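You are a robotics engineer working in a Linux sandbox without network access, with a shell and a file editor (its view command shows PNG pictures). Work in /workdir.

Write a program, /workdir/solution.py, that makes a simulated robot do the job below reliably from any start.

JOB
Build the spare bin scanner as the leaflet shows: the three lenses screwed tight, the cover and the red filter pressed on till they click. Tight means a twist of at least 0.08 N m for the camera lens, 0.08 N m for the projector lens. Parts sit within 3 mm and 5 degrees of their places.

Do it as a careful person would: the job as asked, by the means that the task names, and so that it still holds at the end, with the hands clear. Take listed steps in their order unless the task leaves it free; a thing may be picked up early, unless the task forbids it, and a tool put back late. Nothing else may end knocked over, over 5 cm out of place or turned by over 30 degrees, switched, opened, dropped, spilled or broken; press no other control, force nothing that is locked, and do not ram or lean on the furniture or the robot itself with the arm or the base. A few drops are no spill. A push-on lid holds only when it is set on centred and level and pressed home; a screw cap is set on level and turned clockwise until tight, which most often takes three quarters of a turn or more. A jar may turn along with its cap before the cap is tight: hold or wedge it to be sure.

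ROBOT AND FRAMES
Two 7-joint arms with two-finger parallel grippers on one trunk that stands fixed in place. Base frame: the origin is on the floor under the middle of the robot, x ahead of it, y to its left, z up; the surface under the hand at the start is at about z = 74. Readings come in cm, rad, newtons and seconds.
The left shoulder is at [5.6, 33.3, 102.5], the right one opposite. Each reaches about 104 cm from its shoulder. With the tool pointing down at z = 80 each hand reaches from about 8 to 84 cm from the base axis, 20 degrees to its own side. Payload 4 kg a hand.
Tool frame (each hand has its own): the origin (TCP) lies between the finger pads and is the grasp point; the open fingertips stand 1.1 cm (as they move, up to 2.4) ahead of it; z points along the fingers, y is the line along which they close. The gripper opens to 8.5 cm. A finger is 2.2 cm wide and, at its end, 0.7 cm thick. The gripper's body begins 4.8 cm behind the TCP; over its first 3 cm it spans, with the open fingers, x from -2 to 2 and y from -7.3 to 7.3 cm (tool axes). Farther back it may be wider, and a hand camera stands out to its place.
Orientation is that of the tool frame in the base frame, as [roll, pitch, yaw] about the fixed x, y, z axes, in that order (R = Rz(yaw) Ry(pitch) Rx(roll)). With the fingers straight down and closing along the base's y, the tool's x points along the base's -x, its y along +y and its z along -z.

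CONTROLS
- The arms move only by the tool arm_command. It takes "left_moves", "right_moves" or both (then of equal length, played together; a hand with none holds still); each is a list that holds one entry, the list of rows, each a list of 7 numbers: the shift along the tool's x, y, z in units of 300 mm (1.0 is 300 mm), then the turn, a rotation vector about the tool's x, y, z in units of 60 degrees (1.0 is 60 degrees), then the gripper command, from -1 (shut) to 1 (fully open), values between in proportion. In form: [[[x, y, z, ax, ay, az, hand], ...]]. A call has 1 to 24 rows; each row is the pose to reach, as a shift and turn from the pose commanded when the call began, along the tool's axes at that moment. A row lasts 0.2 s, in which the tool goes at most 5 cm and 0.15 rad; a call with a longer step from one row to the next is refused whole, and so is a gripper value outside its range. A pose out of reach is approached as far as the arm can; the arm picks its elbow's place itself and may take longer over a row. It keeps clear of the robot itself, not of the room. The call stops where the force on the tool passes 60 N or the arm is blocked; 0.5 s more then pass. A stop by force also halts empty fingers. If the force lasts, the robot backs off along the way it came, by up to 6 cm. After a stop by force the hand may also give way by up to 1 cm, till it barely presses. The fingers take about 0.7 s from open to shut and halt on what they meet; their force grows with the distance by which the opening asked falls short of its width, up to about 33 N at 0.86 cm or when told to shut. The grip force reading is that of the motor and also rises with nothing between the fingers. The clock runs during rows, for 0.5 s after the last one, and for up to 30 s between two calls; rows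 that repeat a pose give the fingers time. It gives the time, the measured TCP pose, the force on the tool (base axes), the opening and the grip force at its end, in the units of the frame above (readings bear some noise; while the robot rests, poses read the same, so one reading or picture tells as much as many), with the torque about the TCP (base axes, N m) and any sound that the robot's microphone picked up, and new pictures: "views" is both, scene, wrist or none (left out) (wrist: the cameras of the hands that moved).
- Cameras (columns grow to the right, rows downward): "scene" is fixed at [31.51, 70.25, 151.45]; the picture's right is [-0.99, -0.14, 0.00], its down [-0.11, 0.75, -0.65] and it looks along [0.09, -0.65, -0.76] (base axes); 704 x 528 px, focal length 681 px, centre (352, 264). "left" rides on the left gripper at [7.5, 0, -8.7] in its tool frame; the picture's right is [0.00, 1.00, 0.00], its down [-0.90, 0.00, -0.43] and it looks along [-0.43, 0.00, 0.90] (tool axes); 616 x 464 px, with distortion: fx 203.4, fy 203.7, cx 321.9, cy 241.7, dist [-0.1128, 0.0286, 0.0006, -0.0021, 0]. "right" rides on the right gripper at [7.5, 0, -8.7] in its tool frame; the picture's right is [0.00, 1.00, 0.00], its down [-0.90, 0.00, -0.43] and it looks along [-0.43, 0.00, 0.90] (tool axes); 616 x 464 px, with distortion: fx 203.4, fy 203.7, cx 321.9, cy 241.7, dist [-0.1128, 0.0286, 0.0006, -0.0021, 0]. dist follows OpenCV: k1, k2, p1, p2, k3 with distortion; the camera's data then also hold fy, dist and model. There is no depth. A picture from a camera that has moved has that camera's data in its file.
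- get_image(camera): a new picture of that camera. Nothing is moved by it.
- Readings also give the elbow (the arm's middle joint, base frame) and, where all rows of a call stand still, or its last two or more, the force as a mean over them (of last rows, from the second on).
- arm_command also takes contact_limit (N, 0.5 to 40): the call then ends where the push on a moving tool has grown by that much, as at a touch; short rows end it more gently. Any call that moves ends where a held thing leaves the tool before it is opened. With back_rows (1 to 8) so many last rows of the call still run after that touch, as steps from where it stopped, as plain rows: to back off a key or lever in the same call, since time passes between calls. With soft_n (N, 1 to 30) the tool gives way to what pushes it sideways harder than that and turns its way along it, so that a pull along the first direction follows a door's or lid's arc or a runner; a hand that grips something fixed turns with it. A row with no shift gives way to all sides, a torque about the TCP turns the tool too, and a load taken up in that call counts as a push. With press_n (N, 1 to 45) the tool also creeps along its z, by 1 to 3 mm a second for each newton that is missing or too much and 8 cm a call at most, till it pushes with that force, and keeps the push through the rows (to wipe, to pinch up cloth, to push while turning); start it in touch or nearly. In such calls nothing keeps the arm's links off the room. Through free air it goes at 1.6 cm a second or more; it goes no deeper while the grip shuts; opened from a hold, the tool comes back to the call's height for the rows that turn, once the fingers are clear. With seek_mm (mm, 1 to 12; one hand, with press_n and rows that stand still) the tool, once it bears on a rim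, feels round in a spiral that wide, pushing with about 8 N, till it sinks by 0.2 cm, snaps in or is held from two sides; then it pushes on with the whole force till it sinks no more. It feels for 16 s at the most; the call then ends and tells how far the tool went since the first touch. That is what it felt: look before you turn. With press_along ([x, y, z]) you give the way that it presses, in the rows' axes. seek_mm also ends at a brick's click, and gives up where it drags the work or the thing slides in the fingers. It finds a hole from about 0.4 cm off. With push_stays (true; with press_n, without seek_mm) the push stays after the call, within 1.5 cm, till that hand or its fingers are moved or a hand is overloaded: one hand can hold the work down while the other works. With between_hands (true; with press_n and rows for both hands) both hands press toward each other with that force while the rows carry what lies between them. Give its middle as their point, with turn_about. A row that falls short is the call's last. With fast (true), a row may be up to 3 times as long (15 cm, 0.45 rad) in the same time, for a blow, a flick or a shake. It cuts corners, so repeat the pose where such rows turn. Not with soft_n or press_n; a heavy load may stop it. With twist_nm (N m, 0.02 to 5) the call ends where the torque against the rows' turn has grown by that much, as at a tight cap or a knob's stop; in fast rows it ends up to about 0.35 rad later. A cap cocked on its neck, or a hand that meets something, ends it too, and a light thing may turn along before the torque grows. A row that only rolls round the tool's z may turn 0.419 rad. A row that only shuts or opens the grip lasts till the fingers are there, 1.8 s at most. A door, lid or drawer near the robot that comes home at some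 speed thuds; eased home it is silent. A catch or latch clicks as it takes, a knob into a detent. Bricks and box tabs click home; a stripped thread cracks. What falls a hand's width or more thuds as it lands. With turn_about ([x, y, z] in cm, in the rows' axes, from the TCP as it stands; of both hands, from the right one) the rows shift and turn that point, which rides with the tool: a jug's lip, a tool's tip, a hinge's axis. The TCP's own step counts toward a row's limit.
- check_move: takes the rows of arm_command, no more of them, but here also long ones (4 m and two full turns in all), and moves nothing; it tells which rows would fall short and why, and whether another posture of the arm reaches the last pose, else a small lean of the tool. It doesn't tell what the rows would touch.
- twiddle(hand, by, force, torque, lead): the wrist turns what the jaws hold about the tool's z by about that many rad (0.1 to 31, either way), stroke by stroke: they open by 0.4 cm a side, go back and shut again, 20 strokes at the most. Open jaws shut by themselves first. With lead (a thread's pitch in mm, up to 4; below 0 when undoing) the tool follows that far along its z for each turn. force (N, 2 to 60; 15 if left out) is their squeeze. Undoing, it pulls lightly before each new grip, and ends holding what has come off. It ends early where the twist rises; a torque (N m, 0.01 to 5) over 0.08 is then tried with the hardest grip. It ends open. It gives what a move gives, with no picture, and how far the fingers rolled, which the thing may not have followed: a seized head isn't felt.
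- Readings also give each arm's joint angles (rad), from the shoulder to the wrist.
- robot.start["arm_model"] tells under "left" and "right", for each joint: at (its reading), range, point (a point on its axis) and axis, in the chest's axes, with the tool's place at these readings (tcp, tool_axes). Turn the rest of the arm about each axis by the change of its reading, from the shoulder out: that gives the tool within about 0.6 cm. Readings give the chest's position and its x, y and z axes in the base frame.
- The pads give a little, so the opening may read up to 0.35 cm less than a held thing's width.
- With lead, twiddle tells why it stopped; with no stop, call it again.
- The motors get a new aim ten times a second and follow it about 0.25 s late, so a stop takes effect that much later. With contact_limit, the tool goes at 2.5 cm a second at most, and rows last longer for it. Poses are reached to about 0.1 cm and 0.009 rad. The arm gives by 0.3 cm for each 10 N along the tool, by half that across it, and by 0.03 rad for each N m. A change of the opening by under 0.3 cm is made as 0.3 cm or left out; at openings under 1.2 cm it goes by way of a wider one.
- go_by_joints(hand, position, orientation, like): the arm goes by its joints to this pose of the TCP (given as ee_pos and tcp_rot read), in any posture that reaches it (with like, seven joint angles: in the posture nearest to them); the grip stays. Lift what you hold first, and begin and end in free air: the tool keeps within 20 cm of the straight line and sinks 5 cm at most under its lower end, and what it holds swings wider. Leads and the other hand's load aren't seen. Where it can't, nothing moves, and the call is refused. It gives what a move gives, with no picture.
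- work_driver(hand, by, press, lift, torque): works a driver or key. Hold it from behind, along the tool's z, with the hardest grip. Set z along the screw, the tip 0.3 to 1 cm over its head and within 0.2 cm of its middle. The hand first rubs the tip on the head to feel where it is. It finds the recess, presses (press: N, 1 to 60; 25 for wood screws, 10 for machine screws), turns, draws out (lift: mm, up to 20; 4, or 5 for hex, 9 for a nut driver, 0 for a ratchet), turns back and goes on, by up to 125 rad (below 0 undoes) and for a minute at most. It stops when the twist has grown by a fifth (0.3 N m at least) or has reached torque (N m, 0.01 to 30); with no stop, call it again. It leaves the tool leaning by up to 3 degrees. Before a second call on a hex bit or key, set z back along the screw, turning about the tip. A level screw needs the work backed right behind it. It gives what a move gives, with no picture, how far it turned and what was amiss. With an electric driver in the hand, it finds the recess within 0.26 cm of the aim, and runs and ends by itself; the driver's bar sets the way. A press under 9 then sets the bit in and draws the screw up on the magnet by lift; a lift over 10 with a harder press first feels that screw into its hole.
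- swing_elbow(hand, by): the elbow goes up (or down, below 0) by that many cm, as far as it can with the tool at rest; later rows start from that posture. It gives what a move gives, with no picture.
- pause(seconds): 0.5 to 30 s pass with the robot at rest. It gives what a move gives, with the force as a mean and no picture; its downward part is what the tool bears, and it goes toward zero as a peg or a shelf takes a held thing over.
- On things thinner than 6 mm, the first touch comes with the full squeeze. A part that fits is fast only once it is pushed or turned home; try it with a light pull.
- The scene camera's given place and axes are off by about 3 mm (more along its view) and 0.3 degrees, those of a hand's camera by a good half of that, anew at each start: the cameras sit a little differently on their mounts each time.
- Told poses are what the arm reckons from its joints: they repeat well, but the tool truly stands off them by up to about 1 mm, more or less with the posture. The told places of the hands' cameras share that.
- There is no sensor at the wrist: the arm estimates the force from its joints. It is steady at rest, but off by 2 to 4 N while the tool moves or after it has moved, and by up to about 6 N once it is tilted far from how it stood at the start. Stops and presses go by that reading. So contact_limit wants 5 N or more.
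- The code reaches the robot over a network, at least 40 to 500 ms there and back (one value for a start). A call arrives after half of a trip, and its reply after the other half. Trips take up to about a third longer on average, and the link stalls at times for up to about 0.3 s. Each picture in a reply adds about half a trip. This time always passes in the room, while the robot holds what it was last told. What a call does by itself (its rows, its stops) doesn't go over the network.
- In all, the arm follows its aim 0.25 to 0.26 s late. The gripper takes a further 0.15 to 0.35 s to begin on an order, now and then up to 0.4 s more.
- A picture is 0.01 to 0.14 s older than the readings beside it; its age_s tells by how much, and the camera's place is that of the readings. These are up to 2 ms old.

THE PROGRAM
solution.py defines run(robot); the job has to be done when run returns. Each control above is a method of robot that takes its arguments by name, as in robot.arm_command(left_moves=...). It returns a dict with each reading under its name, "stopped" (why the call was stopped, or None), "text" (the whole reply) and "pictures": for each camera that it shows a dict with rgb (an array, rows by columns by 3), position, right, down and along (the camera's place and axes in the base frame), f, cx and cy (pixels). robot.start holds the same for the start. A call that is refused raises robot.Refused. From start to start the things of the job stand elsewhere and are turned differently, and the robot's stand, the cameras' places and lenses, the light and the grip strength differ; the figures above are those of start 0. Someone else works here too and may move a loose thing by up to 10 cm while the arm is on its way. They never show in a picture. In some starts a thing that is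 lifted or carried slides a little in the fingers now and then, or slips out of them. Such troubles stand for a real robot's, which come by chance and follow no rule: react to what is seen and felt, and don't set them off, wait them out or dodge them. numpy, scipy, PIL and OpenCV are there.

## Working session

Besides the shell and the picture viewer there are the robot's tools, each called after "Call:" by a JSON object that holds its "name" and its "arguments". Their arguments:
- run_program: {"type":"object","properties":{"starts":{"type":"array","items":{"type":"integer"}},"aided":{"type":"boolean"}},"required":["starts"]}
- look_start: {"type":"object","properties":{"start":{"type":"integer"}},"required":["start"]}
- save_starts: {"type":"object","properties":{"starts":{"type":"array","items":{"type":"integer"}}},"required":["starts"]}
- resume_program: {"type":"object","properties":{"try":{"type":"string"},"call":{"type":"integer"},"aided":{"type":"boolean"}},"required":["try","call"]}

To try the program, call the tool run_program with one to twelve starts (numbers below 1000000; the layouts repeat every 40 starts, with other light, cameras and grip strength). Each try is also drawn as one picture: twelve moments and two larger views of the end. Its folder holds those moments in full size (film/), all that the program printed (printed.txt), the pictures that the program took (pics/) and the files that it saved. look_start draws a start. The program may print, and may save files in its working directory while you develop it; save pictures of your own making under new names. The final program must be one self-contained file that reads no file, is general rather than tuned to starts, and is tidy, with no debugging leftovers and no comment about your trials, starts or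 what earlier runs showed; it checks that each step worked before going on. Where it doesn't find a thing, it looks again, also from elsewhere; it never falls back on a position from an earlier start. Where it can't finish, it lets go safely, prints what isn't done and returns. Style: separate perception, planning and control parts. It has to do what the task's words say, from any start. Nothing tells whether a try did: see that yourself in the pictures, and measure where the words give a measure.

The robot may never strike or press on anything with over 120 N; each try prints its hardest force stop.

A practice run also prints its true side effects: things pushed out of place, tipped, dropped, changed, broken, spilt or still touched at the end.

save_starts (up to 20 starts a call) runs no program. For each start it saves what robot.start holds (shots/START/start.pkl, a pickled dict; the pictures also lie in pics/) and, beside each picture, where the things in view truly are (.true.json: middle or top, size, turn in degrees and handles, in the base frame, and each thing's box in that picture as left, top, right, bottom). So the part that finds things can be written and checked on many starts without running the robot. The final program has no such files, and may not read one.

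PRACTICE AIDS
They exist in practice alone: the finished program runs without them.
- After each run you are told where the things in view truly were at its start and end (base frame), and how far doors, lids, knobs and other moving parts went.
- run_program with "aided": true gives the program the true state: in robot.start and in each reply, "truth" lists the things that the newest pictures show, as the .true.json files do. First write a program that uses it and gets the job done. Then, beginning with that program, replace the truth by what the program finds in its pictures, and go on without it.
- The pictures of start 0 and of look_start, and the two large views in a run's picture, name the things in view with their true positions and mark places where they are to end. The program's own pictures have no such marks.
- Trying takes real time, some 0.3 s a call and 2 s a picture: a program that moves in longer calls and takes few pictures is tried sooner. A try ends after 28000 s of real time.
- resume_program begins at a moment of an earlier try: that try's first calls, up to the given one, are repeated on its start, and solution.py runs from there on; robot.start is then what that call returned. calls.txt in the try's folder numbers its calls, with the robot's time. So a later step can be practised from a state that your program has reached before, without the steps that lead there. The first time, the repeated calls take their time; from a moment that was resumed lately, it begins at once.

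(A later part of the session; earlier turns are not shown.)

```bash
cd /workdir; cat src/10_geometry.py src/20_shapes.py
```

```text
"""Builds the spare bin scanner as its leaflet shows.

Parts of this file: geometry, shapes, perception, planning, control, the job.
Lengths are in cm, angles in rad; a pose is a 4 x 4 matrix in the base frame.
"""
import contextlib
import copy
import itertools
from collections import Counter
from dataclasses import dataclass, field, replace
from functools import cached_property, lru_cache

import cv2
import numpy as np
from scipy.spatial.transform import Rotation

cv2.setNumThreads(1)

# ======================================================================
# Geometry
# ======================================================================

UP = np.array([0.0, 0.0, 1.0])
DEG = np.pi / 180


def pose(at=(0, 0, 0), turn=(0, 0, 0)):
    """Pose from a place and a rotation vector; both may be stacks."""
    at, turn = np.broadcast_arrays(np.asarray(at, float), np.asarray(turn, float))
    out = np.zeros(at.shape[:-1] + (4, 4))
    out[..., :3, :3] = Rotation.from_rotvec(turn.reshape(-1, 3).copy()).as_matrix().reshape(at.shape + (3,))
    out[..., :3, 3] = at
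    out[..., 3, 3] = 1
    return out


def flat_pose(x, y, z, yaw):
    return pose((x, y, z), (0, 0, yaw))


def inverse(T):
    return np.linalg.inv(T)


def apply(T, points):
    return np.asarray(points, float) @ np.swapaxes(T[..., :3, :3], -1, -2) + (
        T[..., None, :3, 3] if T.ndim > 2 else T[:3, 3])


def shifted(T, by):
    out = T.copy()
    out[..., :3, 3] += by
    return out


def turned(T, turn, about=None):
    """T turned by a rotation vector (base axes) about a point, by default its own origin."""
    about = T[..., :3, 3] if about is None else np.asarray(about, float)
    return pose(about, turn) @ pose(-about) @ T


def rotation_vector(R):
    return Rotation.from_matrix(R).as_rotvec()


def turn_between(A, B):
    """Rotation vector (base axes) that takes the axes of A to those of B."""
    return rotation_vector(B[..., :3, :3] @ np.swapaxes(A[..., :3, :3], -1, -2))


def yaw_of(T):
    return np.arctan2(T[..., 1, 0], T[..., 0, 0])


def tilt_of(T):
    return np.arccos(np.clip(T[..., 2, 2], -1, 1))


def length(v):
    return np.sqrt(np.sum(np.square(v), axis=-1))


def unit(v):
    return v / (length(v)[..., None] + 1e-9)


def distance(A, B):
    return length(A[..., :3, 3] - B[..., :3, 3])


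def wrap(angle, period=2 * np.pi):
    return (angle + period / 2) % period - period / 2


def ramp(x, zero, one):
    return np.clip((x - zero) / (one - zero), 0, 1)


def turn_onto(a, b):
    """Shortest rotation vector that takes the direction a to b."""
    axis = np.cross(a, b)
    if length(axis) < 1e-6:
        axis = np.cross(a, (0.3, 0.5, 0.8))
    return unit(axis) * np.arccos(np.clip(a @ b, -1, 1))


def lattice(lo, hi, step):
    """Points that fill a box, its faces included."""
    ticks = [np.linspace(a, b, int(np.ceil((b - a) / step - 1e-6)) + 1) for a, b in zip(lo, hi)]
    return np.stack(np.meshgrid(*ticks, indexing='ij'), -1).reshape(-1, len(ticks))


def box_clearance(points, lo, hi):
    """Distance of points from a box; below zero inside it."""
    out = np.maximum(np.asarray(lo) - points, points - np.asarray(hi))
    return length(np.maximum(out, 0)) + np.minimum(out.max(-1), 0)


# ======================================================================
# Shapes: what the things look like, each in its own frame (z up from its foot)
# ======================================================================

class Shape:
    """Solids (boxes, upright drums) with the edges and coloured patches that a camera sees."""

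    def __init__(self, name, step, symmetry=1, colour=None):
        self.name, self.step, self.colour = name, step, colour
        self.symmetry = symmetry                # like places round its z; 0 for a round thing
        self.boxes, self.drums = [], []
        self.edges = np.zeros((0, 8))           # point, direction, length, weight
        self.flanks = np.zeros((0, 3))          # radius, height, length: outlines of the drums
        self.patches = np.zeros((0, 7))         # point, normal, +1 if it has the thing's colour or -1
        self.textures = np.zeros((0, 7))        # point, normal, +1 if the surface is plain there or -1 if ribbed

    def line(self, a, b, weight=1.0):
        a, b = np.array(a, float), np.array(b, float)
        n = max(1, round(length(b - a) / self.step))
        rows = [[*(a + (b - a) * (i + 0.5) / n), *unit(b - a), length(b - a) / n, weight] for i in range(n)]
        self.edges = np.vstack([self.edges, rows])
        return self

    def rectangle(self, x, y, half_x, half_y, z, weight=1.0):
        corners = [(x + i * half_x, y + j * half_y, z) for i, j in ((-1, -1), (1, -1), (1, 1), (-1, 1))]
        for a, b in zip(corners, corners[1:] + corners[:1]):
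            self.line(a, b, weight)
        return self

    def circle(self, radius, z, x=0.0, weight=1.0):
        n = 4 * max(3, round(np.pi * radius / self.step / 2))
        rows = [[x + radius * np.cos(a), radius * np.sin(a), z, -np.sin(a), np.cos(a), 0, 2 * np.pi * radius / n, weight]
                for a in 2 * np.pi * (np.arange(n) + 0.5) / n]
        self.edges = np.vstack([self.edges, rows])
        return self

    def solid(self, lo, hi):
        self.boxes.append((np.array(lo, float), np.array(hi, float)))
        return self

    def block(self, half_x, half_y, z0, z1, foot=1.0):
        self.solid((-half_x, -half_y, z0), (half_x, half_y, z1)).rectangle(0, 0, half_x, half_y, z1)
        if foot:
            self.rectangle(0, 0, half_x, half_y, z0, foot)
            for x, y in itertools.product((-half_x, half_x), (-half_y, half_y)):
                self.line((x, y, z0), (x, y, z1))
        return self

    def drum(self, radius, z0, z1, foot=1.0):
        self.drums.append((radius, z0, z1))
        n = max(1, round((z1 - z0) / self.step * 1.5))
        self.flanks = np.vstack([self.flanks, [[radius, z0 + (z1 - z0) * (i + 0.5) / n, (z1 - z0) / n] for i in range(n)]])
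        return self.circle(radius, z1).circle(radius, z0, weight=foot)

    def _samples(self, points, sign):
        points = np.array(list(points), float)
        steps = 0.02 * np.eye(3)
        normals = unit(self.clearance(points[:, None] + steps) - self.clearance(points[:, None] - steps))
        return np.c_[points, normals, np.full(len(points), sign)]

    def paint(self, points, sign=1):
        self.patches = np.vstack([self.patches, self._samples(points, sign)])
        return self

    def plain(self, points, sign=1):
        self.textures = np.vstack([self.textures, self._samples(points, sign)])
        return self

    def hulls(self):
        """The corners of each solid."""
        round_ = [[(r * np.cos(a), r * np.sin(a), z) for a in np.arange(16) * np.pi / 8 for z in (z0, z1)]
                  for r, z0, z1 in self.drums]
        return [np.array(list(itertools.product(*zip(lo, hi)))) for lo, hi in self.boxes] + [np.array(h) for h in round_]

    @cached_property
    def corners(self):
        return np.vstack(self.hulls())

    @cached_property
    def size(self):
        return np.ptp(self.corners, axis=0)

    @cached_property
    def middle(self):
        return self.corners.min(0) + self.size / 2

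    @cached_property
    def skin(self):
        """Points spread over the surface."""
        blocks = [lattice(lo, hi, 0.7) for lo, hi in self.boxes]
        rings = [(r * np.cos(a), r * np.sin(a), z) for r, z0, z1 in self.drums
                 for a in np.arange(16) * np.pi / 8 for z in lattice([z0], [z1], 0.7)[:, 0]]
        points = np.vstack(blocks + [np.reshape(rings, (-1, 3))])
        return points[self.clearance(points) > -0.01]

    def clearance(self, points):
        """Distance of points (own frame) from the solids."""
        each = [box_clearance(points, lo, hi) for lo, hi in self.boxes]
        if self.drums:
            section = np.stack([length(points[..., :2]), points[..., 2]], -1)
            each += [box_clearance(section, (-r, z0), (r, z1)) for r, z0, z1 in self.drums]
        return np.min(each, axis=0)

    def hides(self, points, eye, skin=0.04):
        """Which points (own frame) the solids hide from an eye."""
        ray = eye - points
        ray = np.where(np.abs(ray) < 1e-6, 1e-6, ray)
        hidden = np.zeros(ray.shape[:-1], bool)
        for lo, hi in self.boxes:
            a, b = (lo + skin - points) / ray, (hi - skin - points) / ray
            near, far = np.minimum(a, b), np.maximum(a, b)
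            enter = np.maximum(np.maximum(near[..., 0], near[..., 1]), near[..., 2])
            leave = np.minimum(np.minimum(far[..., 0], far[..., 1]), far[..., 2])
            hidden |= leave > np.maximum(enter, 0)
        x, y, z = points[..., 0], points[..., 1], points[..., 2]
        run = ray[..., 0] ** 2 + ray[..., 1] ** 2
        closest = -(x * ray[..., 0] + y * ray[..., 1]) / run
        for radius, z0, z1 in self.drums:
            reach = np.sqrt(np.maximum(closest ** 2 - (x * x + y * y - (radius - skin) ** 2) / run, 0))
            a, b = (z0 + skin - z) / ray[..., 2], (z1 - skin - z) / ray[..., 2]
            enter = np.maximum(closest - reach, np.minimum(a, b))
            hidden |= np.minimum(closest + reach, np.maximum(a, b)) > np.maximum(enter, 0)
        return hidden

    def outline(self, eyes):
        """Edge points, directions, lengths and weights as seen from each of a stack of eyes."""
        rows = np.broadcast_to(self.edges, (len(eyes),) + self.edges.shape)
        if self.drums:
            radius, z, size = np.tile(self.flanks, (2, 1)).T
            side = np.repeat((1, -1), len(self.flanks))
            away = length(eyes[:, :2])[:, None]
            angle = np.arctan2(eyes[:, 1], eyes[:, 0])[:, None] + side * np.arccos(np.minimum(radius / (away + 1e-6), 1))
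            flanks = np.broadcast_arrays(radius * np.cos(angle), radius * np.sin(angle), z, 0, 0, 1, size, away > radius)
            rows = np.concatenate([rows, np.stack(flanks, -1)], axis=1)
        rows = rows.astype(np.float32)
        return rows[..., :3], rows[..., 3:6], rows[..., 6], rows[..., 7] * ~self.hides(rows[..., :3], eyes[:, None])


@dataclass(eq=False)
class Thing:
    shape: Shape
    pose: np.ndarray
    share: float = 1.0                          # how much of its shape the pictures bore out
    resting: bool = True                        # it is known to stand or lie flat
    views: tuple = ()                           # the close pictures in which it was studied
    untouched: bool = False                     # it was found before the work began
    placed: bool = False                        # it was felt to be in its seat, but is not fast yet

    @property
    def middle(self):
        return apply(self.pose, self.shape.middle)

    def clearance(self, points):
        return self.shape.clearance(apply(inverse(self.pose), points))


def stands_in_slot(part):
    return part.shape in CARDS and part.resting and tilt_of(part.pose) < 10 * DEG


def face_points(half_x, half_y, z0, z1, inset=0.4):
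    """A few points on each face of a block."""
    xs, ys, zs = (-half_x + inset, half_x - inset), (-half_y + inset, half_y - inset), (z0 + inset, z1 - inset)
    return [p for axes in (((-half_x, half_x), ys, zs), (xs, (-half_y, half_y), zs), (xs, ys, (z0, z1)))
            for p in itertools.product(*axes)]


def ring_points(radius, *heights):
    return [(radius * np.cos(a), radius * np.sin(a), z) for a in np.arange(10) * np.pi / 5 for z in heights]


def module_shape(name, half_x, half_y, ring, symmetry, colour):
    shape = Shape(name, 0.7, symmetry, colour).block(half_x, half_y, 0, 3.0).drum(ring, 3.0, 3.7, foot=0.5)
    shape.plain(p for inset in (0.7, 1.2) for p in face_points(half_x, half_y, 0, 3.0, inset) if p[2] < 3)
    shape.plain(ring_points(0.4, 0)[::3])
    return shape.circle(ring - 0.24, 3.7).circle(0.38, 3.05).paint(face_points(half_x, half_y, 0, 3.0, 0.35))


def heat_sink_shape():
    """Nine fins on a plain base."""
    shape = Shape('heat sink', 0.7, 2, 'orange').solid((-1.2, -2.0, 0), (1.2, 2.0, 2.8)).rectangle(0, 0, 1.2, 2.0, 0)
    slots = (np.arange(8) - 3.5) * 0.475
    for y, weight in [(-2.0, 1.0), (2.0, 1.0)] + [(y + side, 0.15) for y in slots for side in (-0.135, 0.135)]:
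        shape.line((-1.2, y, 2.8), (1.2, y, 2.8), weight)
        for x in (-1.2, 1.2):
            shape.line((x, y, 0.8 * (weight < 1)), (x, y, 2.8), weight)
    for x, y in itertools.product((-1.2, 1.2), slots):
        shape.line((x, y - 0.135, 0.8), (x, y + 0.135, 0.8), 2.0).line((x, y + 0.14, 2.8), (x, y + 0.34, 2.8), 1.0)
    ys = np.linspace(-1.5, 1.5, 7)
    shape.plain([(x, y, z) for y in ys for x, z in ((-1.2, 0.4), (1.2, 0.4), (-0.6, 0), (0.6, 0))])
    shape.plain([(x, y, z) for y in (-2.0, 2.0) for x in (-0.6, 0.6) for z in (0.7, 2.1)])
    shape.plain([(x, y, z) for y in ys for x, z in ((-1.2, 1.2), (1.2, 1.2), (-1.2, 2.4), (1.2, 2.4), (-0.8, 2.8), (0.8, 2.8))], -1)
    return shape.paint(face_points(1.2, 2.0, 0, 2.8))


def card_shape(colour):
    """A card with its contacts along the foot and its chips above them, alike on both faces."""
    shape = Shape(colour + ' card', 0.5, 2, colour).block(0.1, 2.0, 0, 3.0).solid((-0.2, -0.7, 1.6), (0.2, 0.7, 2.8))
    for side in (-1, 1):
        chip = [(0.2 * side, y, z) for y, z in ((-0.7, 1.6), (0.7, 1.6), (0.7, 2.8), (-0.7, 2.8))]
        for a, b in zip(chip, chip[1:] + chip[:1]):
            shape.line(a, b, 0.7)
        shape.line((0.1 * side, -1.8, 0.62), (0.1 * side, 1.8, 0.62), 0.7)
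        shape.paint([(0.1 * side, y, z) for y in (-1.55, -1.1, 1.1, 1.55) for z in (0.85, 2.6)])
        shape.paint([(0.2 * side, y, 2.2) for y in (-0.3, 0.3)] + [(0.1 * side, y, 0.35) for y in (-1.2, 1.2)], -1)
    return shape.paint([(0, y, 3.0) for y in (-1.2, 1.2)])


SLOTS = (-7.2, 6.74)                            # the cards' slots along the chassis
POCKETS = [(-11, 1.55, 1.55), (11, 1.55, 1.55), (-2.5, 2.3, 1.9), (2.93, 1.3, 2.1)] + [(x, 0.2, 2.1) for x in SLOTS]


def chassis_shape():
    shape = Shape('chassis', 0.8).block(15.0, 4.0, 0, 0.6, foot=0)
    shape.solid((-13.8, -2.8, 0), (13.8, 2.8, 1.6)).solid((-13.5, -2.5, 0), (13.5, 2.5, 2.2))
    for x, half_x, half_y in POCKETS:
        shape.rectangle(x, 0, half_x, half_y, 2.2)
    for x in SLOTS:
        shape.rectangle(x, -3.4, 0.8, 0.4, 0.62)
    return shape


def cover_shape():
    shape = Shape('cover', 0.7, colour='dark').block(13.8, 2.8, 0, 3.0, foot=0.3)
    shape.paint(lattice((-13, -2.1, 3.0), (13, 2.1, 3.0), 4.2)).paint(lattice((-12, -2.8, 2.2), (12, 2.8, 2.2), 6.0))
    return shape.circle(1.3, 3.0, -11).circle(1.3, 3.0, 11).circle(1.45, 3.0, -2.5)


def scanner_shape():
    """The chassis with its cover on."""
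    shape = Shape('scanner', 0.7).block(15.0, 4.0, 0, 0.6, foot=0).solid((-13.8, -2.8, 0), (13.8, 2.8, 4.6))
    for x in SLOTS:
        shape.rectangle(x, -3.4, 0.8, 0.4, 0.62)
    return shape.rectangle(0, 0, 13.8, 2.8, 4.6).circle(1.3, 4.6, -11).circle(1.3, 4.6, 11).circle(1.45, 4.6, -2.5)


def board_shape():
    """The kit board with its card rack and its strip for the lenses."""
    shape = Shape('kit board', 1.5).block(31.0, 16.5, 0, 1.0, foot=0)
    shape.solid((-28.2, -7.0, 0), (-26.2, 9.0, 2.1)).rectangle(-27.2, 1.0, 1.0, 8.0, 2.1)
    return shape.solid((19.3, -5.7, 0), (22.7, 13.3, 1.4)).rectangle(21.0, 3.8, 1.7, 9.5, 1.4, 0.5)


def basket_shape():
    shape = Shape('basket', 1.2, 2).solid((-12.5, -16.0, 0), (12.5, 16.0, 7.0)).solid((-11.5, -13.0, 0), (11.5, 13.0, 9.5))
    for side in (-1, 1):
        shape.line((12.3 * side, -14, 7.0), (12.3 * side, 14, 7.0)).line((-10.5, 15.7 * side, 7.0), (10.5, 15.7 * side, 7.0))
    return shape


CAMERA_MODULE = module_shape('camera module', 1.45, 1.45, 1.2, 4, 'orange').paint(ring_points(1.08, 3.7), -1)
PROJECTOR_MODULE = module_shape('projector module', 2.2, 1.8, 1.32, 2, 'pale')
HEAT_SINK = heat_sink_shape()
GREEN_CARD, BLUE_CARD = card_shape('green'), card_shape('blue')
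CAMERA_LENS = (Shape('camera lens', 0.6, 0, 'black').drum(0.8, 0, 0.45, foot=0.6).drum(1.47, 0.45, 3.3)
               .circle(1.05, 3.3, weight=0.7).circle(1.49, 1.2, weight=0.7).circle(1.49, 1.4, weight=0.7)
               .paint(ring_points(1.47, 0.85, 2.0, 2.9)).paint(ring_points(0.8, 0.15), -1))
PROJECTOR_LENS = (Shape('projector lens', 0.6, 0, 'silver').drum(0.9, 0, 0.45, foot=0.6).drum(1.68, 0.45, 3.3)
                  .drum(1.4, 3.3, 3.9, foot=0.5).circle(0.98, 3.9)
                  .paint(ring_points(1.68, 1.0, 2.8) + ring_points(1.2, 3.9)))
FILTER = (Shape('filter', 0.6, 0, 'red').drum(1.73, 0, 1.3).circle(1.3, 1.3).circle(1.47, 0, weight=0.7)
          .paint(ring_points(1.73, 0.6) + ring_points(1.55, 0, 1.3)))
CHASSIS, COVER, SCANNER = chassis_shape(), cover_shape(), scanner_shape()
BOARD, BASKET = board_shape(), basket_shape()
MARK = Shape('mark', 2.0).solid((-0.9, -3.9, 0.6), (0.9, -2.9, 0.65))                  # beside a slot of the chassis
LEAFLET = Shape('leaflet', 2.0).solid((-21.5, 0, 0), (21.5, 10.0, 30.0))
LEAFLET_LEAN = pose(turn=(-27 * DEG, 0, 0))             # about its foot edge
SHOULDER = Shape('shoulder', 2.0, 0).drum(9.0, -34.0, 8.0)
CARDS, LENSES = (GREEN_CARD, BLUE_CARD), (CAMERA_LENS, PROJECTOR_LENS)

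TABLE_TOP, BOARD_TOP = 74.0, 75.0


# The gripper, in its tool frame.

FULL_OPENING = 8.5


def fingertip(opening):
    """How far the fingertips stand ahead of the TCP."""
    swing = 0.656 - (FULL_OPENING - opening) / 11.42
    return 1.1 + 5.3 * (np.sqrt(1 - swing ** 2) - 0.755)


def finger_boxes(opening):
    half, tip = opening / 2, fingertip(opening)
    one = [((-1.1, half, tip - 3.8), (1.1, half + 0.75, tip)),
           ((-1.35, half + 0.7, tip - 3.8), (1.35, half + 1.45, tip - 1.7)),
           ((-1.95, half + 0.2, tip - 5.8), (1.95, half + 2.2, tip - 3.7)),
           ((-1.95, half + 1.0, tip - 6.5), (1.95, half + 3.1, tip - 4.6)),
           ((-1.95, 0.6, -9.0), (1.95, max(half + 3.1, 6.2), tip - 6.4))]
    return one + [((lo[0], -hi[1], lo[2]), (hi[0], -lo[1], hi[2])) for lo, hi in one]


HAND_BOXES = [((-3.2, -4.3, -14.0), (3.2, 4.3, -6.2)),          # body
              ((-4.7, -4.7, -34.0), (4.7, 4.7, -12.5)),         # wrist
              ((3.0, -2.5, -13.5), (10.5, 2.5, -7.6)),          # camera
              ((4.0, -5.0, -22.0), (9.0, 5.0, -13.5))]          # housing behind it
```

```bash
cd /workdir; cat src/30_views.py src/40_search.py
```

```text
# ======================================================================
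# Perception: pictures
# ======================================================================

def sample(image, uv):
    """Bilinear values of an image at pixel places; zero outside it."""
    flat = uv.reshape(-1, 2).astype(np.float32)
    padded = np.concatenate([flat, np.zeros((-len(flat) % 512, 2), np.float32)]).reshape(-1, 512, 2)
    values = cv2.remap(image, padded, None, cv2.INTER_LINEAR).reshape((-1,) + image.shape[2:])
    return values[:len(flat)].reshape(uv.shape[:-1] + image.shape[2:])


@dataclass
class Camera:
    """What has been learnt about a hand's camera."""
    mount: np.ndarray = field(default_factory=pose)         # correction of its told pose
    grey: np.ndarray = field(default_factory=lambda: np.float32([135, 135, 135]))


class View:
    """A hand camera's picture, with the place of the camera and of the tool that carries it."""

    def __init__(self, picture, tool, opening, source):
        self.rgb, self.tool, self.opening = picture['rgb'], tool, opening
        self.focal = np.array([picture['f'], picture.get('fy', picture['f'])], np.float32)
        self.centre = np.array([picture['cx'], picture['cy']], np.float32)
        self.lens = [float(k) for k in picture.get('dist', np.zeros(5))]
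        self.told = pose(picture['position'])
        self.told[:3, :3] = Rotation.from_matrix(np.array([picture[k] for k in ('right', 'down', 'along')]).T).as_matrix()
        self.source = source
        self.clear = self._clear_of_fingers()
        self.screens = []                       # things that may stand in the way

    @property
    def camera(self):
        return self.told @ self.source.mount

    @property
    def eye(self):
        return self.camera[:3, 3]

    def pixels(self, local):
        """Pixel places of points given in the camera's axes; far outside for what it cannot see."""
        depth = np.maximum(local[..., 2], 1e-3)
        x, y = np.clip(local[..., 0] / depth, -3, 3), np.clip(local[..., 1] / depth, -3, 3)
        k1, k2, p1, p2, k3 = self.lens
        r = x * x + y * y
        radial = np.where(r < 5, 1 + r * (k1 + r * (k2 + r * k3)), 9)
        bent = np.stack([x * radial + 2 * p1 * x * y + p2 * (r + 2 * x * x),
                         y * radial + 2 * p2 * x * y + p1 * (r + 2 * y * y)], -1)
        return bent * self.focal + self.centre

    def project(self, points):
        return self.pixels(apply(inverse(self.camera), points).astype(np.float32))

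    def sees(self, points):
        points = np.asarray(points, float)
        return (sample(self.clear, self.project(points)) > 200) & ~self.screened(points)

    def blank(self, mask, hulls, margin):
        """Clears the outlines of convex solids (base frame) in a mask."""
        for corners in hulls:
            pairs = np.array(list(itertools.combinations(range(len(corners)), 2)) if len(corners) == 8 else [(0, 0)])
            between = [corners[pairs[:, 0]] * s + corners[pairs[:, 1]] * (1 - s) for s in (0.25, 0.5, 0.75)]
            outline = cv2.convexHull(np.round(self.project(np.vstack([corners] + between))).astype(np.int32))
            cv2.fillConvexPoly(mask, outline, 0)
            cv2.polylines(mask, [outline], True, 0, 2 * margin + 1)
        return mask

    def _clear_of_fingers(self):
        mask = np.zeros(self.rgb.shape[:2], np.uint8)
        mask[4:-4, 4:-4] = 255
        boxes = finger_boxes(self.opening) + [((-3.2, -4.3, -8.0), (3.2, 4.3, -6.2))]
        return self.blank(mask, [apply(self.tool, list(itertools.product(*zip(*box)))) for box in boxes], 2)

    def without(self, things):
        """A copy of this view that ignores the parts of the picture that show these things."""
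        other = copy.copy(self)
        other.clear = self.blank(self.clear.copy(), [apply(t.pose, h) for t in things for h in t.shape.hulls()], 2)
        return other

    def among(self, things):
        """A copy of this view that knows what these things hide."""
        other = copy.copy(self)
        other.screens = things
        return other

    def screened(self, points):
        hidden = np.zeros(points.shape[:-1], bool)
        for thing in self.screens:
            to_thing = inverse(thing.pose)
            hidden |= thing.shape.hides(apply(to_thing, points), apply(to_thing, self.eye), skin=0.08)
        return hidden

    def slopes(self):
        """Colour gradient tensor (xx, xy, yy), in units of the picture's grain."""
        if id(self.rgb) not in SLOPES:
            smooth = cv2.GaussianBlur(np.sqrt(self.rgb.astype(np.float32) + 20), (0, 0), 0.6)
            gx, gy = cv2.Scharr(smooth, -1, 1, 0), cv2.Scharr(smooth, -1, 0, 1)
            ones = np.ones((1, 3), np.float32)
            tensor = cv2.merge([cv2.transform(a * b, ones) for a, b in ((gx, gx), (gx, gy), (gy, gy))])
            grain = np.median(tensor[::4, ::4, 0] + tensor[::4, ::4, 2])
            SLOPES[id(self.rgb)] = (self.rgb, tensor / np.float32(grain + 4.0))
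            if len(SLOPES) > 6:
                del SLOPES[next(iter(SLOPES))]
        return SLOPES[id(self.rgb)][1]

    def plainness(self, uv):
        """How even the picture is round pixel places, from 0 to 1."""
        tensor = sample(self.slopes(), uv)
        return ramp(np.sqrt(tensor[..., 0] + tensor[..., 2]), 7.0, 2.5)

    def colours(self, uv):
        """Colours at pixel places, with the kit board's grey as (1, 1, 1)."""
        return (sample(self.rgb, uv + 0.35) / np.float32(2) + sample(self.rgb, uv - 0.35) / np.float32(2) + 4) / (self.source.grey + 4)


SLOPES = {}


def likeness(colours, name):
    """How much colours (relative to the board's grey) look like the named one, from 0 to 1."""
    r, g, b = colours[..., 0], colours[..., 1], colours[..., 2]
    light = (r + g + b) / 3
    warm, greenish = (r - b) / (r + b + 0.1), (g - (r + b) / 2) / (light + 0.05)
    yellowish = (g - b) / np.maximum(r - b, 0.05)
    plain = ramp(np.abs(warm), 0.26, 0.17) * ramp(np.abs(greenish), 0.15, 0.08)
    return {
        'orange': lambda: ramp(warm, 0.1, 0.24) * ramp(yellowish, 0.12, 0.22) * ramp(r / g, 1.03, 1.15),
        'red': lambda: ramp(warm, 0.12, 0.25) * ramp(yellowish, 0.24, 0.14),
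        'green': lambda: ramp(greenish, 0.21, 0.33),
        'blue': lambda: ramp(warm, -0.1, -0.22),
        'black': lambda: ramp(light, 0.7, 0.48) * ramp(np.abs(warm), 0.3, 0.2) * ramp(greenish, 0.22, 0.12),
        'paper': lambda: ramp(light, 0.95, 1.15) * ramp(np.abs(greenish), 0.12, 0.07),
        'dark': lambda: ramp(light, 1.1, 0.9) * ramp(greenish, 0.12, 0.07),
        'pale': lambda: (0.6 * ramp(light, 0.45, 0.7) + 0.4 * ramp(light, 1.05, 1.25)) * plain,
        'silver': lambda: ramp(light, 0.45, 0.8) * plain,
    }[name]()


# ======================================================================
# Perception: fitting a shape to the edges in pictures
# ======================================================================

def edge_strength(view, uv, normal):
    """How strongly the picture changes across a line through uv with this normal (0 to 1), and the raw slope."""
    xx, xy, yy = np.moveaxis(sample(view.slopes(), uv), -1, 0)
    nx, ny = normal[..., 0], normal[..., 1]
    across = xx * nx * nx + 2 * xy * nx * ny + yy * ny * ny
    slope = np.sqrt(np.maximum(across - 3 * (xx + yy - across), 0))
    return slope / (slope + 2.5), slope


class Traces:
    """The edge points of a shape at a stack of poses, as one view shows them."""

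    def __init__(self, shape, poses, view):
        to_camera = (inverse(view.camera) @ poses).astype(np.float32)
        points, along, size, weight = shape.outline(inverse(to_camera)[:, :3, 3])
        local = apply(to_camera, points).astype(np.float32)
        along = along @ np.swapaxes(to_camera[:, :3, :3], 1, 2)
        across = np.cross(unit(local), along)
        facing = length(across)
        across /= facing[..., None] + 1e-6
        self.view, self.local, self.uv = view, local, view.pixels(local)
        tangent = unit(view.pixels(local + 0.05 * along) - self.uv)
        self.normal = np.stack([-tangent[..., 1], tangent[..., 0]], -1)
        self.gain = np.sum((view.pixels(local + 0.05 * across) - self.uv) * self.normal, -1) / 0.05
        self.pull = across * self.gain[..., None]           # pixels along the normal for each cm, camera axes
        self.weight = weight * facing * size * (sample(view.clear, self.uv) > 200)
        if view.screens:
            self.weight *= ~view.screened(apply(poses, points))

    def match(self, reach):
        """Pixel offsets to the likeliest edge within reach (pixels), and the trust in each."""
        offsets, trust = np.zeros((2,) + self.weight.shape, np.float32)
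        live = self.weight > 0
        if not live.any():
            return offsets, trust
        step = max(0.7, reach / 5)
        ticks = np.arange(-np.ceil(reach / step) - 1, np.ceil(reach / step) + 2, dtype=np.float32) * step
        normal = self.normal[live][:, None]
        strength, slope = edge_strength(self.view, self.uv[live][:, None] + ticks[:, None] * normal, normal)
        peaks = (slope[:, 1:-1] >= slope[:, :-2]) & (slope[:, 1:-1] > slope[:, 2:])
        merit = peaks * strength[:, 1:-1] ** 2 * np.exp(-0.5 * (ticks[1:-1] / (0.7 * reach)) ** 2)
        rows, best = np.arange(len(merit)), merit.argmax(1)
        before, top, after = slope[rows, best], slope[rows, best + 1], slope[rows, best + 2]
        offsets[live] = ticks[best + 1] + step * np.clip(0.5 * (after - before) / (2 * top - before - after + 1e-6), -1, 1)
        trust[live] = merit[rows, best]
        return offsets, trust * self.weight / (1 + (offsets / (0.5 * reach)) ** 2)

    def support(self):
        return edge_strength(self.view, self.uv, self.normal)[0]


ANYHOW = (3.0, 3.0, 3.0, 1.0, 1.0, 1.0)             # leeway of a fit: cm along, rad about x, y, z
STANDING = (3.0, 3.0, 0.001, 1e-4, 1e-4, 1.0)


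def refine(shape, poses, views, reaches, leeway=ANYHOW, axes=np.eye(3)):
    """Moves a stack of poses so that the shape's edges fall on the pictures' edges.

    The leeway, along and about the given axes, tells how far the poses are expected to be off.
    """
    spread = np.kron(np.eye(2), axes)
    stiffness = spread @ np.diag(0.1 / np.square(leeway)) @ spread.T
    moved = np.zeros((len(poses), 6))
    for reach in reaches:
        middle = apply(poses, [shape.middle])[:, 0]
        normal = np.tile(stiffness + np.diag([0.5] * 3 + [2.0] * 3), (len(poses), 1, 1))
        pull = -moved @ stiffness
        for view in views:
            traces = Traces(shape, poses, view)
            offsets, trust = traces.match(reach)
            lever = traces.local - apply(inverse(view.camera), middle)[:, None].astype(np.float32)
            to_base = view.camera[:3, :3].T.astype(np.float32)
            rows = np.concatenate([traces.pull @ to_base, np.cross(lever, traces.pull) @ to_base], -1)
            weighted = np.swapaxes(rows * trust[..., None], 1, 2)
            normal += weighted @ rows
            pull += (weighted @ offsets[..., None])[..., 0]
        step = np.linalg.solve(normal, pull[..., None])[..., 0]
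        poses = shifted(turned(poses, step[:, 3:], middle), step[:, :3])
        moved += step
    return poses


def misfit(shape, poses, view, samples, measure):
    """The share of a shape's surface samples at which a measure on the picture is not as their sign says."""
    own, eyes = samples[:, :3], apply(inverse(poses), [view.eye])
    points = apply(poses, own)
    weight = ramp(np.sum(unit(eyes - own) * samples[:, 3:6], -1), 0.2, 0.7) * ~shape.hides(own, eyes) * view.sees(points)
    wrong = 0.5 - samples[:, 6] * (measure(view.project(points)) - 0.5)
    return np.sum(weight * wrong, 1) / (weight.sum(1) + 1.5)


def judge(shape, poses, views):
    """For a stack of poses: a score to rank them by, the share of the shape that the pictures bear out,
    and the length of edge that a picture should show."""
    score, found, sought = np.zeros((3, len(poses)))
    for view in views:
        traces = Traces(shape, poses, view)
        backed, drawn = np.sum(traces.weight * traces.support(), 1), traces.weight.sum(1)
        wrong = 0
        if shape.colour:
            wrong += misfit(shape, poses, view, shape.patches, lambda uv: likeness(view.colours(uv), shape.colour))
        if len(shape.textures):
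            wrong += 0.7 * misfit(shape, poses, view, shape.textures, view.plainness)
        score += backed - (0.35 + 0.4 * wrong) * drawn
        found += backed * (1 - 0.5 * wrong)
        sought += drawn
    return score / len(views), found / np.maximum(sought, 5.0), sought / len(views)


def calibrate(shape, T, views):
    """Finds how a camera truly sits on its hand, from its views of one standing thing; gives the thing's pose."""
    mount = views[0].source.mount
    stiffness = np.diag(0.1 / np.square([0.2] * 3 + [0.004] * 3 + [3.0, 3.0, 1.0]))
    for reach in (4, 3, 2.5, 2, 1.5, 1.5):
        normal = stiffness.copy()
        pull = -stiffness @ np.r_[mount[:3, 3], rotation_vector(mount[:3, :3]), 0, 0, 0]
        for view in views:
            traces = Traces(shape, T[None], view)
            offsets, trust = (a[0] for a in traces.match(reach))
            local, along = traces.local[0], traces.pull[0]
            to_base = view.camera[:3, :3].T
            turning = np.cross(local - apply(inverse(view.camera), T[:3, 3]), along) @ to_base
            rows = np.c_[-along, -np.cross(local, along), (along @ to_base)[:, :2], turning[:, 2]]
            normal += (rows.T * trust) @ rows
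            pull += (rows.T * trust) @ offsets
        step = np.linalg.solve(normal, pull)
        mount[:] = mount @ pose(step[:3], step[3:6])
        T = shifted(turned(T, UP * step[8]), (step[6], step[7], 0))
    return T


# ======================================================================
# Perception: searching the table
# ======================================================================

class Level:
    """A level plane, divided into cells, on which pictures are laid as if seen from above."""

    def __init__(self, middle, half, z, cell=0.3):
        xs, ys = (middle[i] + np.arange(-half[i], half[i], cell) for i in (0, 1))
        self.points, self.cell = np.stack(np.meshgrid(xs, ys, [z]), -1)[:, :, 0], cell

    def lay(self, view):
        """A view's colours in the cells, and how well it sees each."""
        uv = view.project(self.points)
        seen = cv2.erode((sample(view.clear, uv) > 200).astype(np.float32), np.ones((3, 3)))
        return view.colours(uv), seen * (20 / length(self.points - view.eye)).astype(np.float32) ** 3

    def mean(self, views, feature):
        """Mean over the views of a feature of the laid pictures; zero where none sees."""
        total, weights = 0, 1e-3
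        for view in views:
            colours, weight = self.lay(view)
            total, weights = total + np.atleast_3d(feature(colours)) * weight[..., None], weights + weight[..., None]
        return total / weights

    def smooth(self, values, width):
        return cv2.GaussianBlur(values, (0, 0), width / self.cell)

    def peaks(self, values, apart, count, least):
        """The cells of the highest values that lie some way apart."""
        values, out = values.copy(), []
        while len(out) < count and values.max() > least:
            out.append(np.unravel_index(values.argmax(), values.shape))
            cv2.circle(values, (int(out[-1][1]), int(out[-1][0])), int(apart / self.cell), least, -1)
        return out

    def sweep(self, maps, stencil, yaws, count):
        """The best flat poses of a stencil: a function of the yaw that gives points and their weights on the maps."""
        best, best_yaw = np.full(maps.shape[:2], -1e6, np.float32), np.zeros(maps.shape[:2])
        layers = [np.ascontiguousarray(layer, np.float32) for layer in np.moveaxis(maps, -1, 0)]
        for yaw in yaws:
            points, weights = stencil(yaw)
            cells = np.round(apply(flat_pose(0, 0, 0, yaw), points)[:, :2] / self.cell).astype(int)
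            reach = np.abs(cells).max(0)
            kernel = np.zeros((2 * reach[1] + 1, 2 * reach[0] + 1, len(layers)), np.float32)
            np.add.at(kernel, (cells[:, 1] + reach[1], cells[:, 0] + reach[0]), weights)
            score = sum(cv2.filter2D(layer, -1, kernel[..., i], borderType=cv2.BORDER_CONSTANT)
                        for i, layer in enumerate(layers))
            best_yaw[score > best] = yaw
            best = np.maximum(best, score)
        return [flat_pose(*self.points[cell], best_yaw[cell]) for cell in self.peaks(best, 1.5, count, 0)]


def slope_tensor(colours):
    roots = np.sqrt(colours + np.float32(0.15))
    gx, gy = cv2.Sobel(roots, -1, 1, 0), cv2.Sobel(roots, -1, 0, 1)
    return np.stack([(gx * gx).sum(-1), (gx * gy).sum(-1), (gy * gy).sum(-1)], -1)


def edge_directions(colours):
    """Edges as vectors at twice the angle of their normal, of length 0 to 1."""
    xx, xy, yy = np.moveaxis(slope_tensor(colours), -1, 0)
    return np.stack([xx - yy, 2 * xy], -1) / (xx + yy + 0.05)[..., None]


def find_flat(shape, views, middle, half, foot, height, yaws, count=3):
    """Searches a stretch of the table for a large standing thing by its edges at one height: pose and its share."""
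    edges = shape.edges[np.abs(shape.edges[:, 2] - height) < 0.01]
    margin = length(edges[:, :2]).max()
    level = Level(middle, np.add(half, margin), foot + height, 0.4)

    def stencil(yaw):
        twice = 2 * (np.arctan2(edges[:, 4], edges[:, 3]) + yaw)
        return edges[:, :3], -np.c_[np.cos(twice), np.sin(twice)]

    maps = level.smooth(level.mean(views, edge_directions), 0.3)
    poses = [shifted(T, -UP * height) for T in level.sweep(maps, stencil, yaws, 4 * count)
             if np.all(np.abs(T[:2, 3] - middle[:2]) < half)][:count]
    if not poses:
        return None, 0.0
    if shape.symmetry == 1 and np.ptp(yaws) > 2:
        poses += [turned(T, UP * np.pi) for T in poses]
    poses = refine(shape, np.array(poses), views, (6, 4, 3, 2, 1.5), STANDING)
    score, share, _ = judge(shape, poses, views)
    return poses[score.argmax()], share[score.argmax()]


def find_board(views):
    return find_flat(BOARD, views, (50, 0), (20, 25), TABLE_TOP, 1.0, np.arange(-110, -69, 1.5) * DEG)


def find_on_board(shape, views, board):
    """The cover, or the chassis with or without it."""
    height = 3.0 if shape is COVER else 0.6
    return find_flat(shape, views, board[:2, 3], (24, 30), BOARD_TOP, height, np.arange(0, 180, 2.5) * DEG)


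def find_basket(views, board):
    return find_flat(BASKET, views, apply(board, (-48, 19, 0))[:2], (10, 6), TABLE_TOP, 7.0,
                     yaw_of(board) + np.arange(-6, 7, 1.5) * DEG)[0]


def find_leaflet(views, board):
    """The leaflet's leaning sheet, by its foot edge: paper behind, none in front."""
    level = Level(apply(board, (0, 24, 0)), (12, 40), TABLE_TOP, 0.4)
    paper = level.mean(views, lambda colours: likeness(colours, 'paper'))
    behind, around = lattice((-20.8, 0.3, 0), (20.8, 1.5, 0), 0.6), lattice((-23, -1.2, 0), (23, -0.4, 0), 0.8)
    ends = np.vstack([lattice((x - 1, 0, 0), (x + 1, 1, 0), 0.4) for x in (-23, 23)])
    weights = np.r_[np.ones(len(behind)), -np.ones(len(around) + len(ends))][:, None]
    found = level.sweep(paper, lambda yaw: (np.vstack([behind, around, ends]), weights),
                        yaw_of(board) + np.arange(-20, 21, 1.5) * DEG, 1)
    return found[0] @ LEAFLET_LEAN if found else None


def find_cloth(views, board):
    """The folded shirt beside the board, as a block."""
    level = Level(apply(board, (48, 10, 0)), (30, 16), TABLE_TOP + 2, 0.4)
    cloth = (level.mean(views, lambda colours: likeness(colours, 'orange'))[..., 0] > 0.6).astype(np.uint8)
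    cells = level.points[cv2.morphologyEx(cloth, cv2.MORPH_OPEN, np.ones((15, 15))) > 0]
    if not len(cells):
        return None
    lo, hi = cells.min(0), cells.max(0)
    return Shape('shirt', 2.0).solid((lo[0], lo[1], TABLE_TOP), (hi[0], hi[1], TABLE_TOP + 4.0))


def board_grey(views):
    """The colour that a camera gives to the kit board, which is most of what is not green before the robot."""
    points = lattice((32, -25, BOARD_TOP), (62, 25, BOARD_TOP), 1.0)
    colours = np.vstack([sample(view.rgb, view.project(points))[view.sees(points)] for view in views]).astype(np.float32)
    return np.median(colours[colours[:, 1] < 1.09 * (colours[:, 0] + colours[:, 2]) / 2], axis=0)
```

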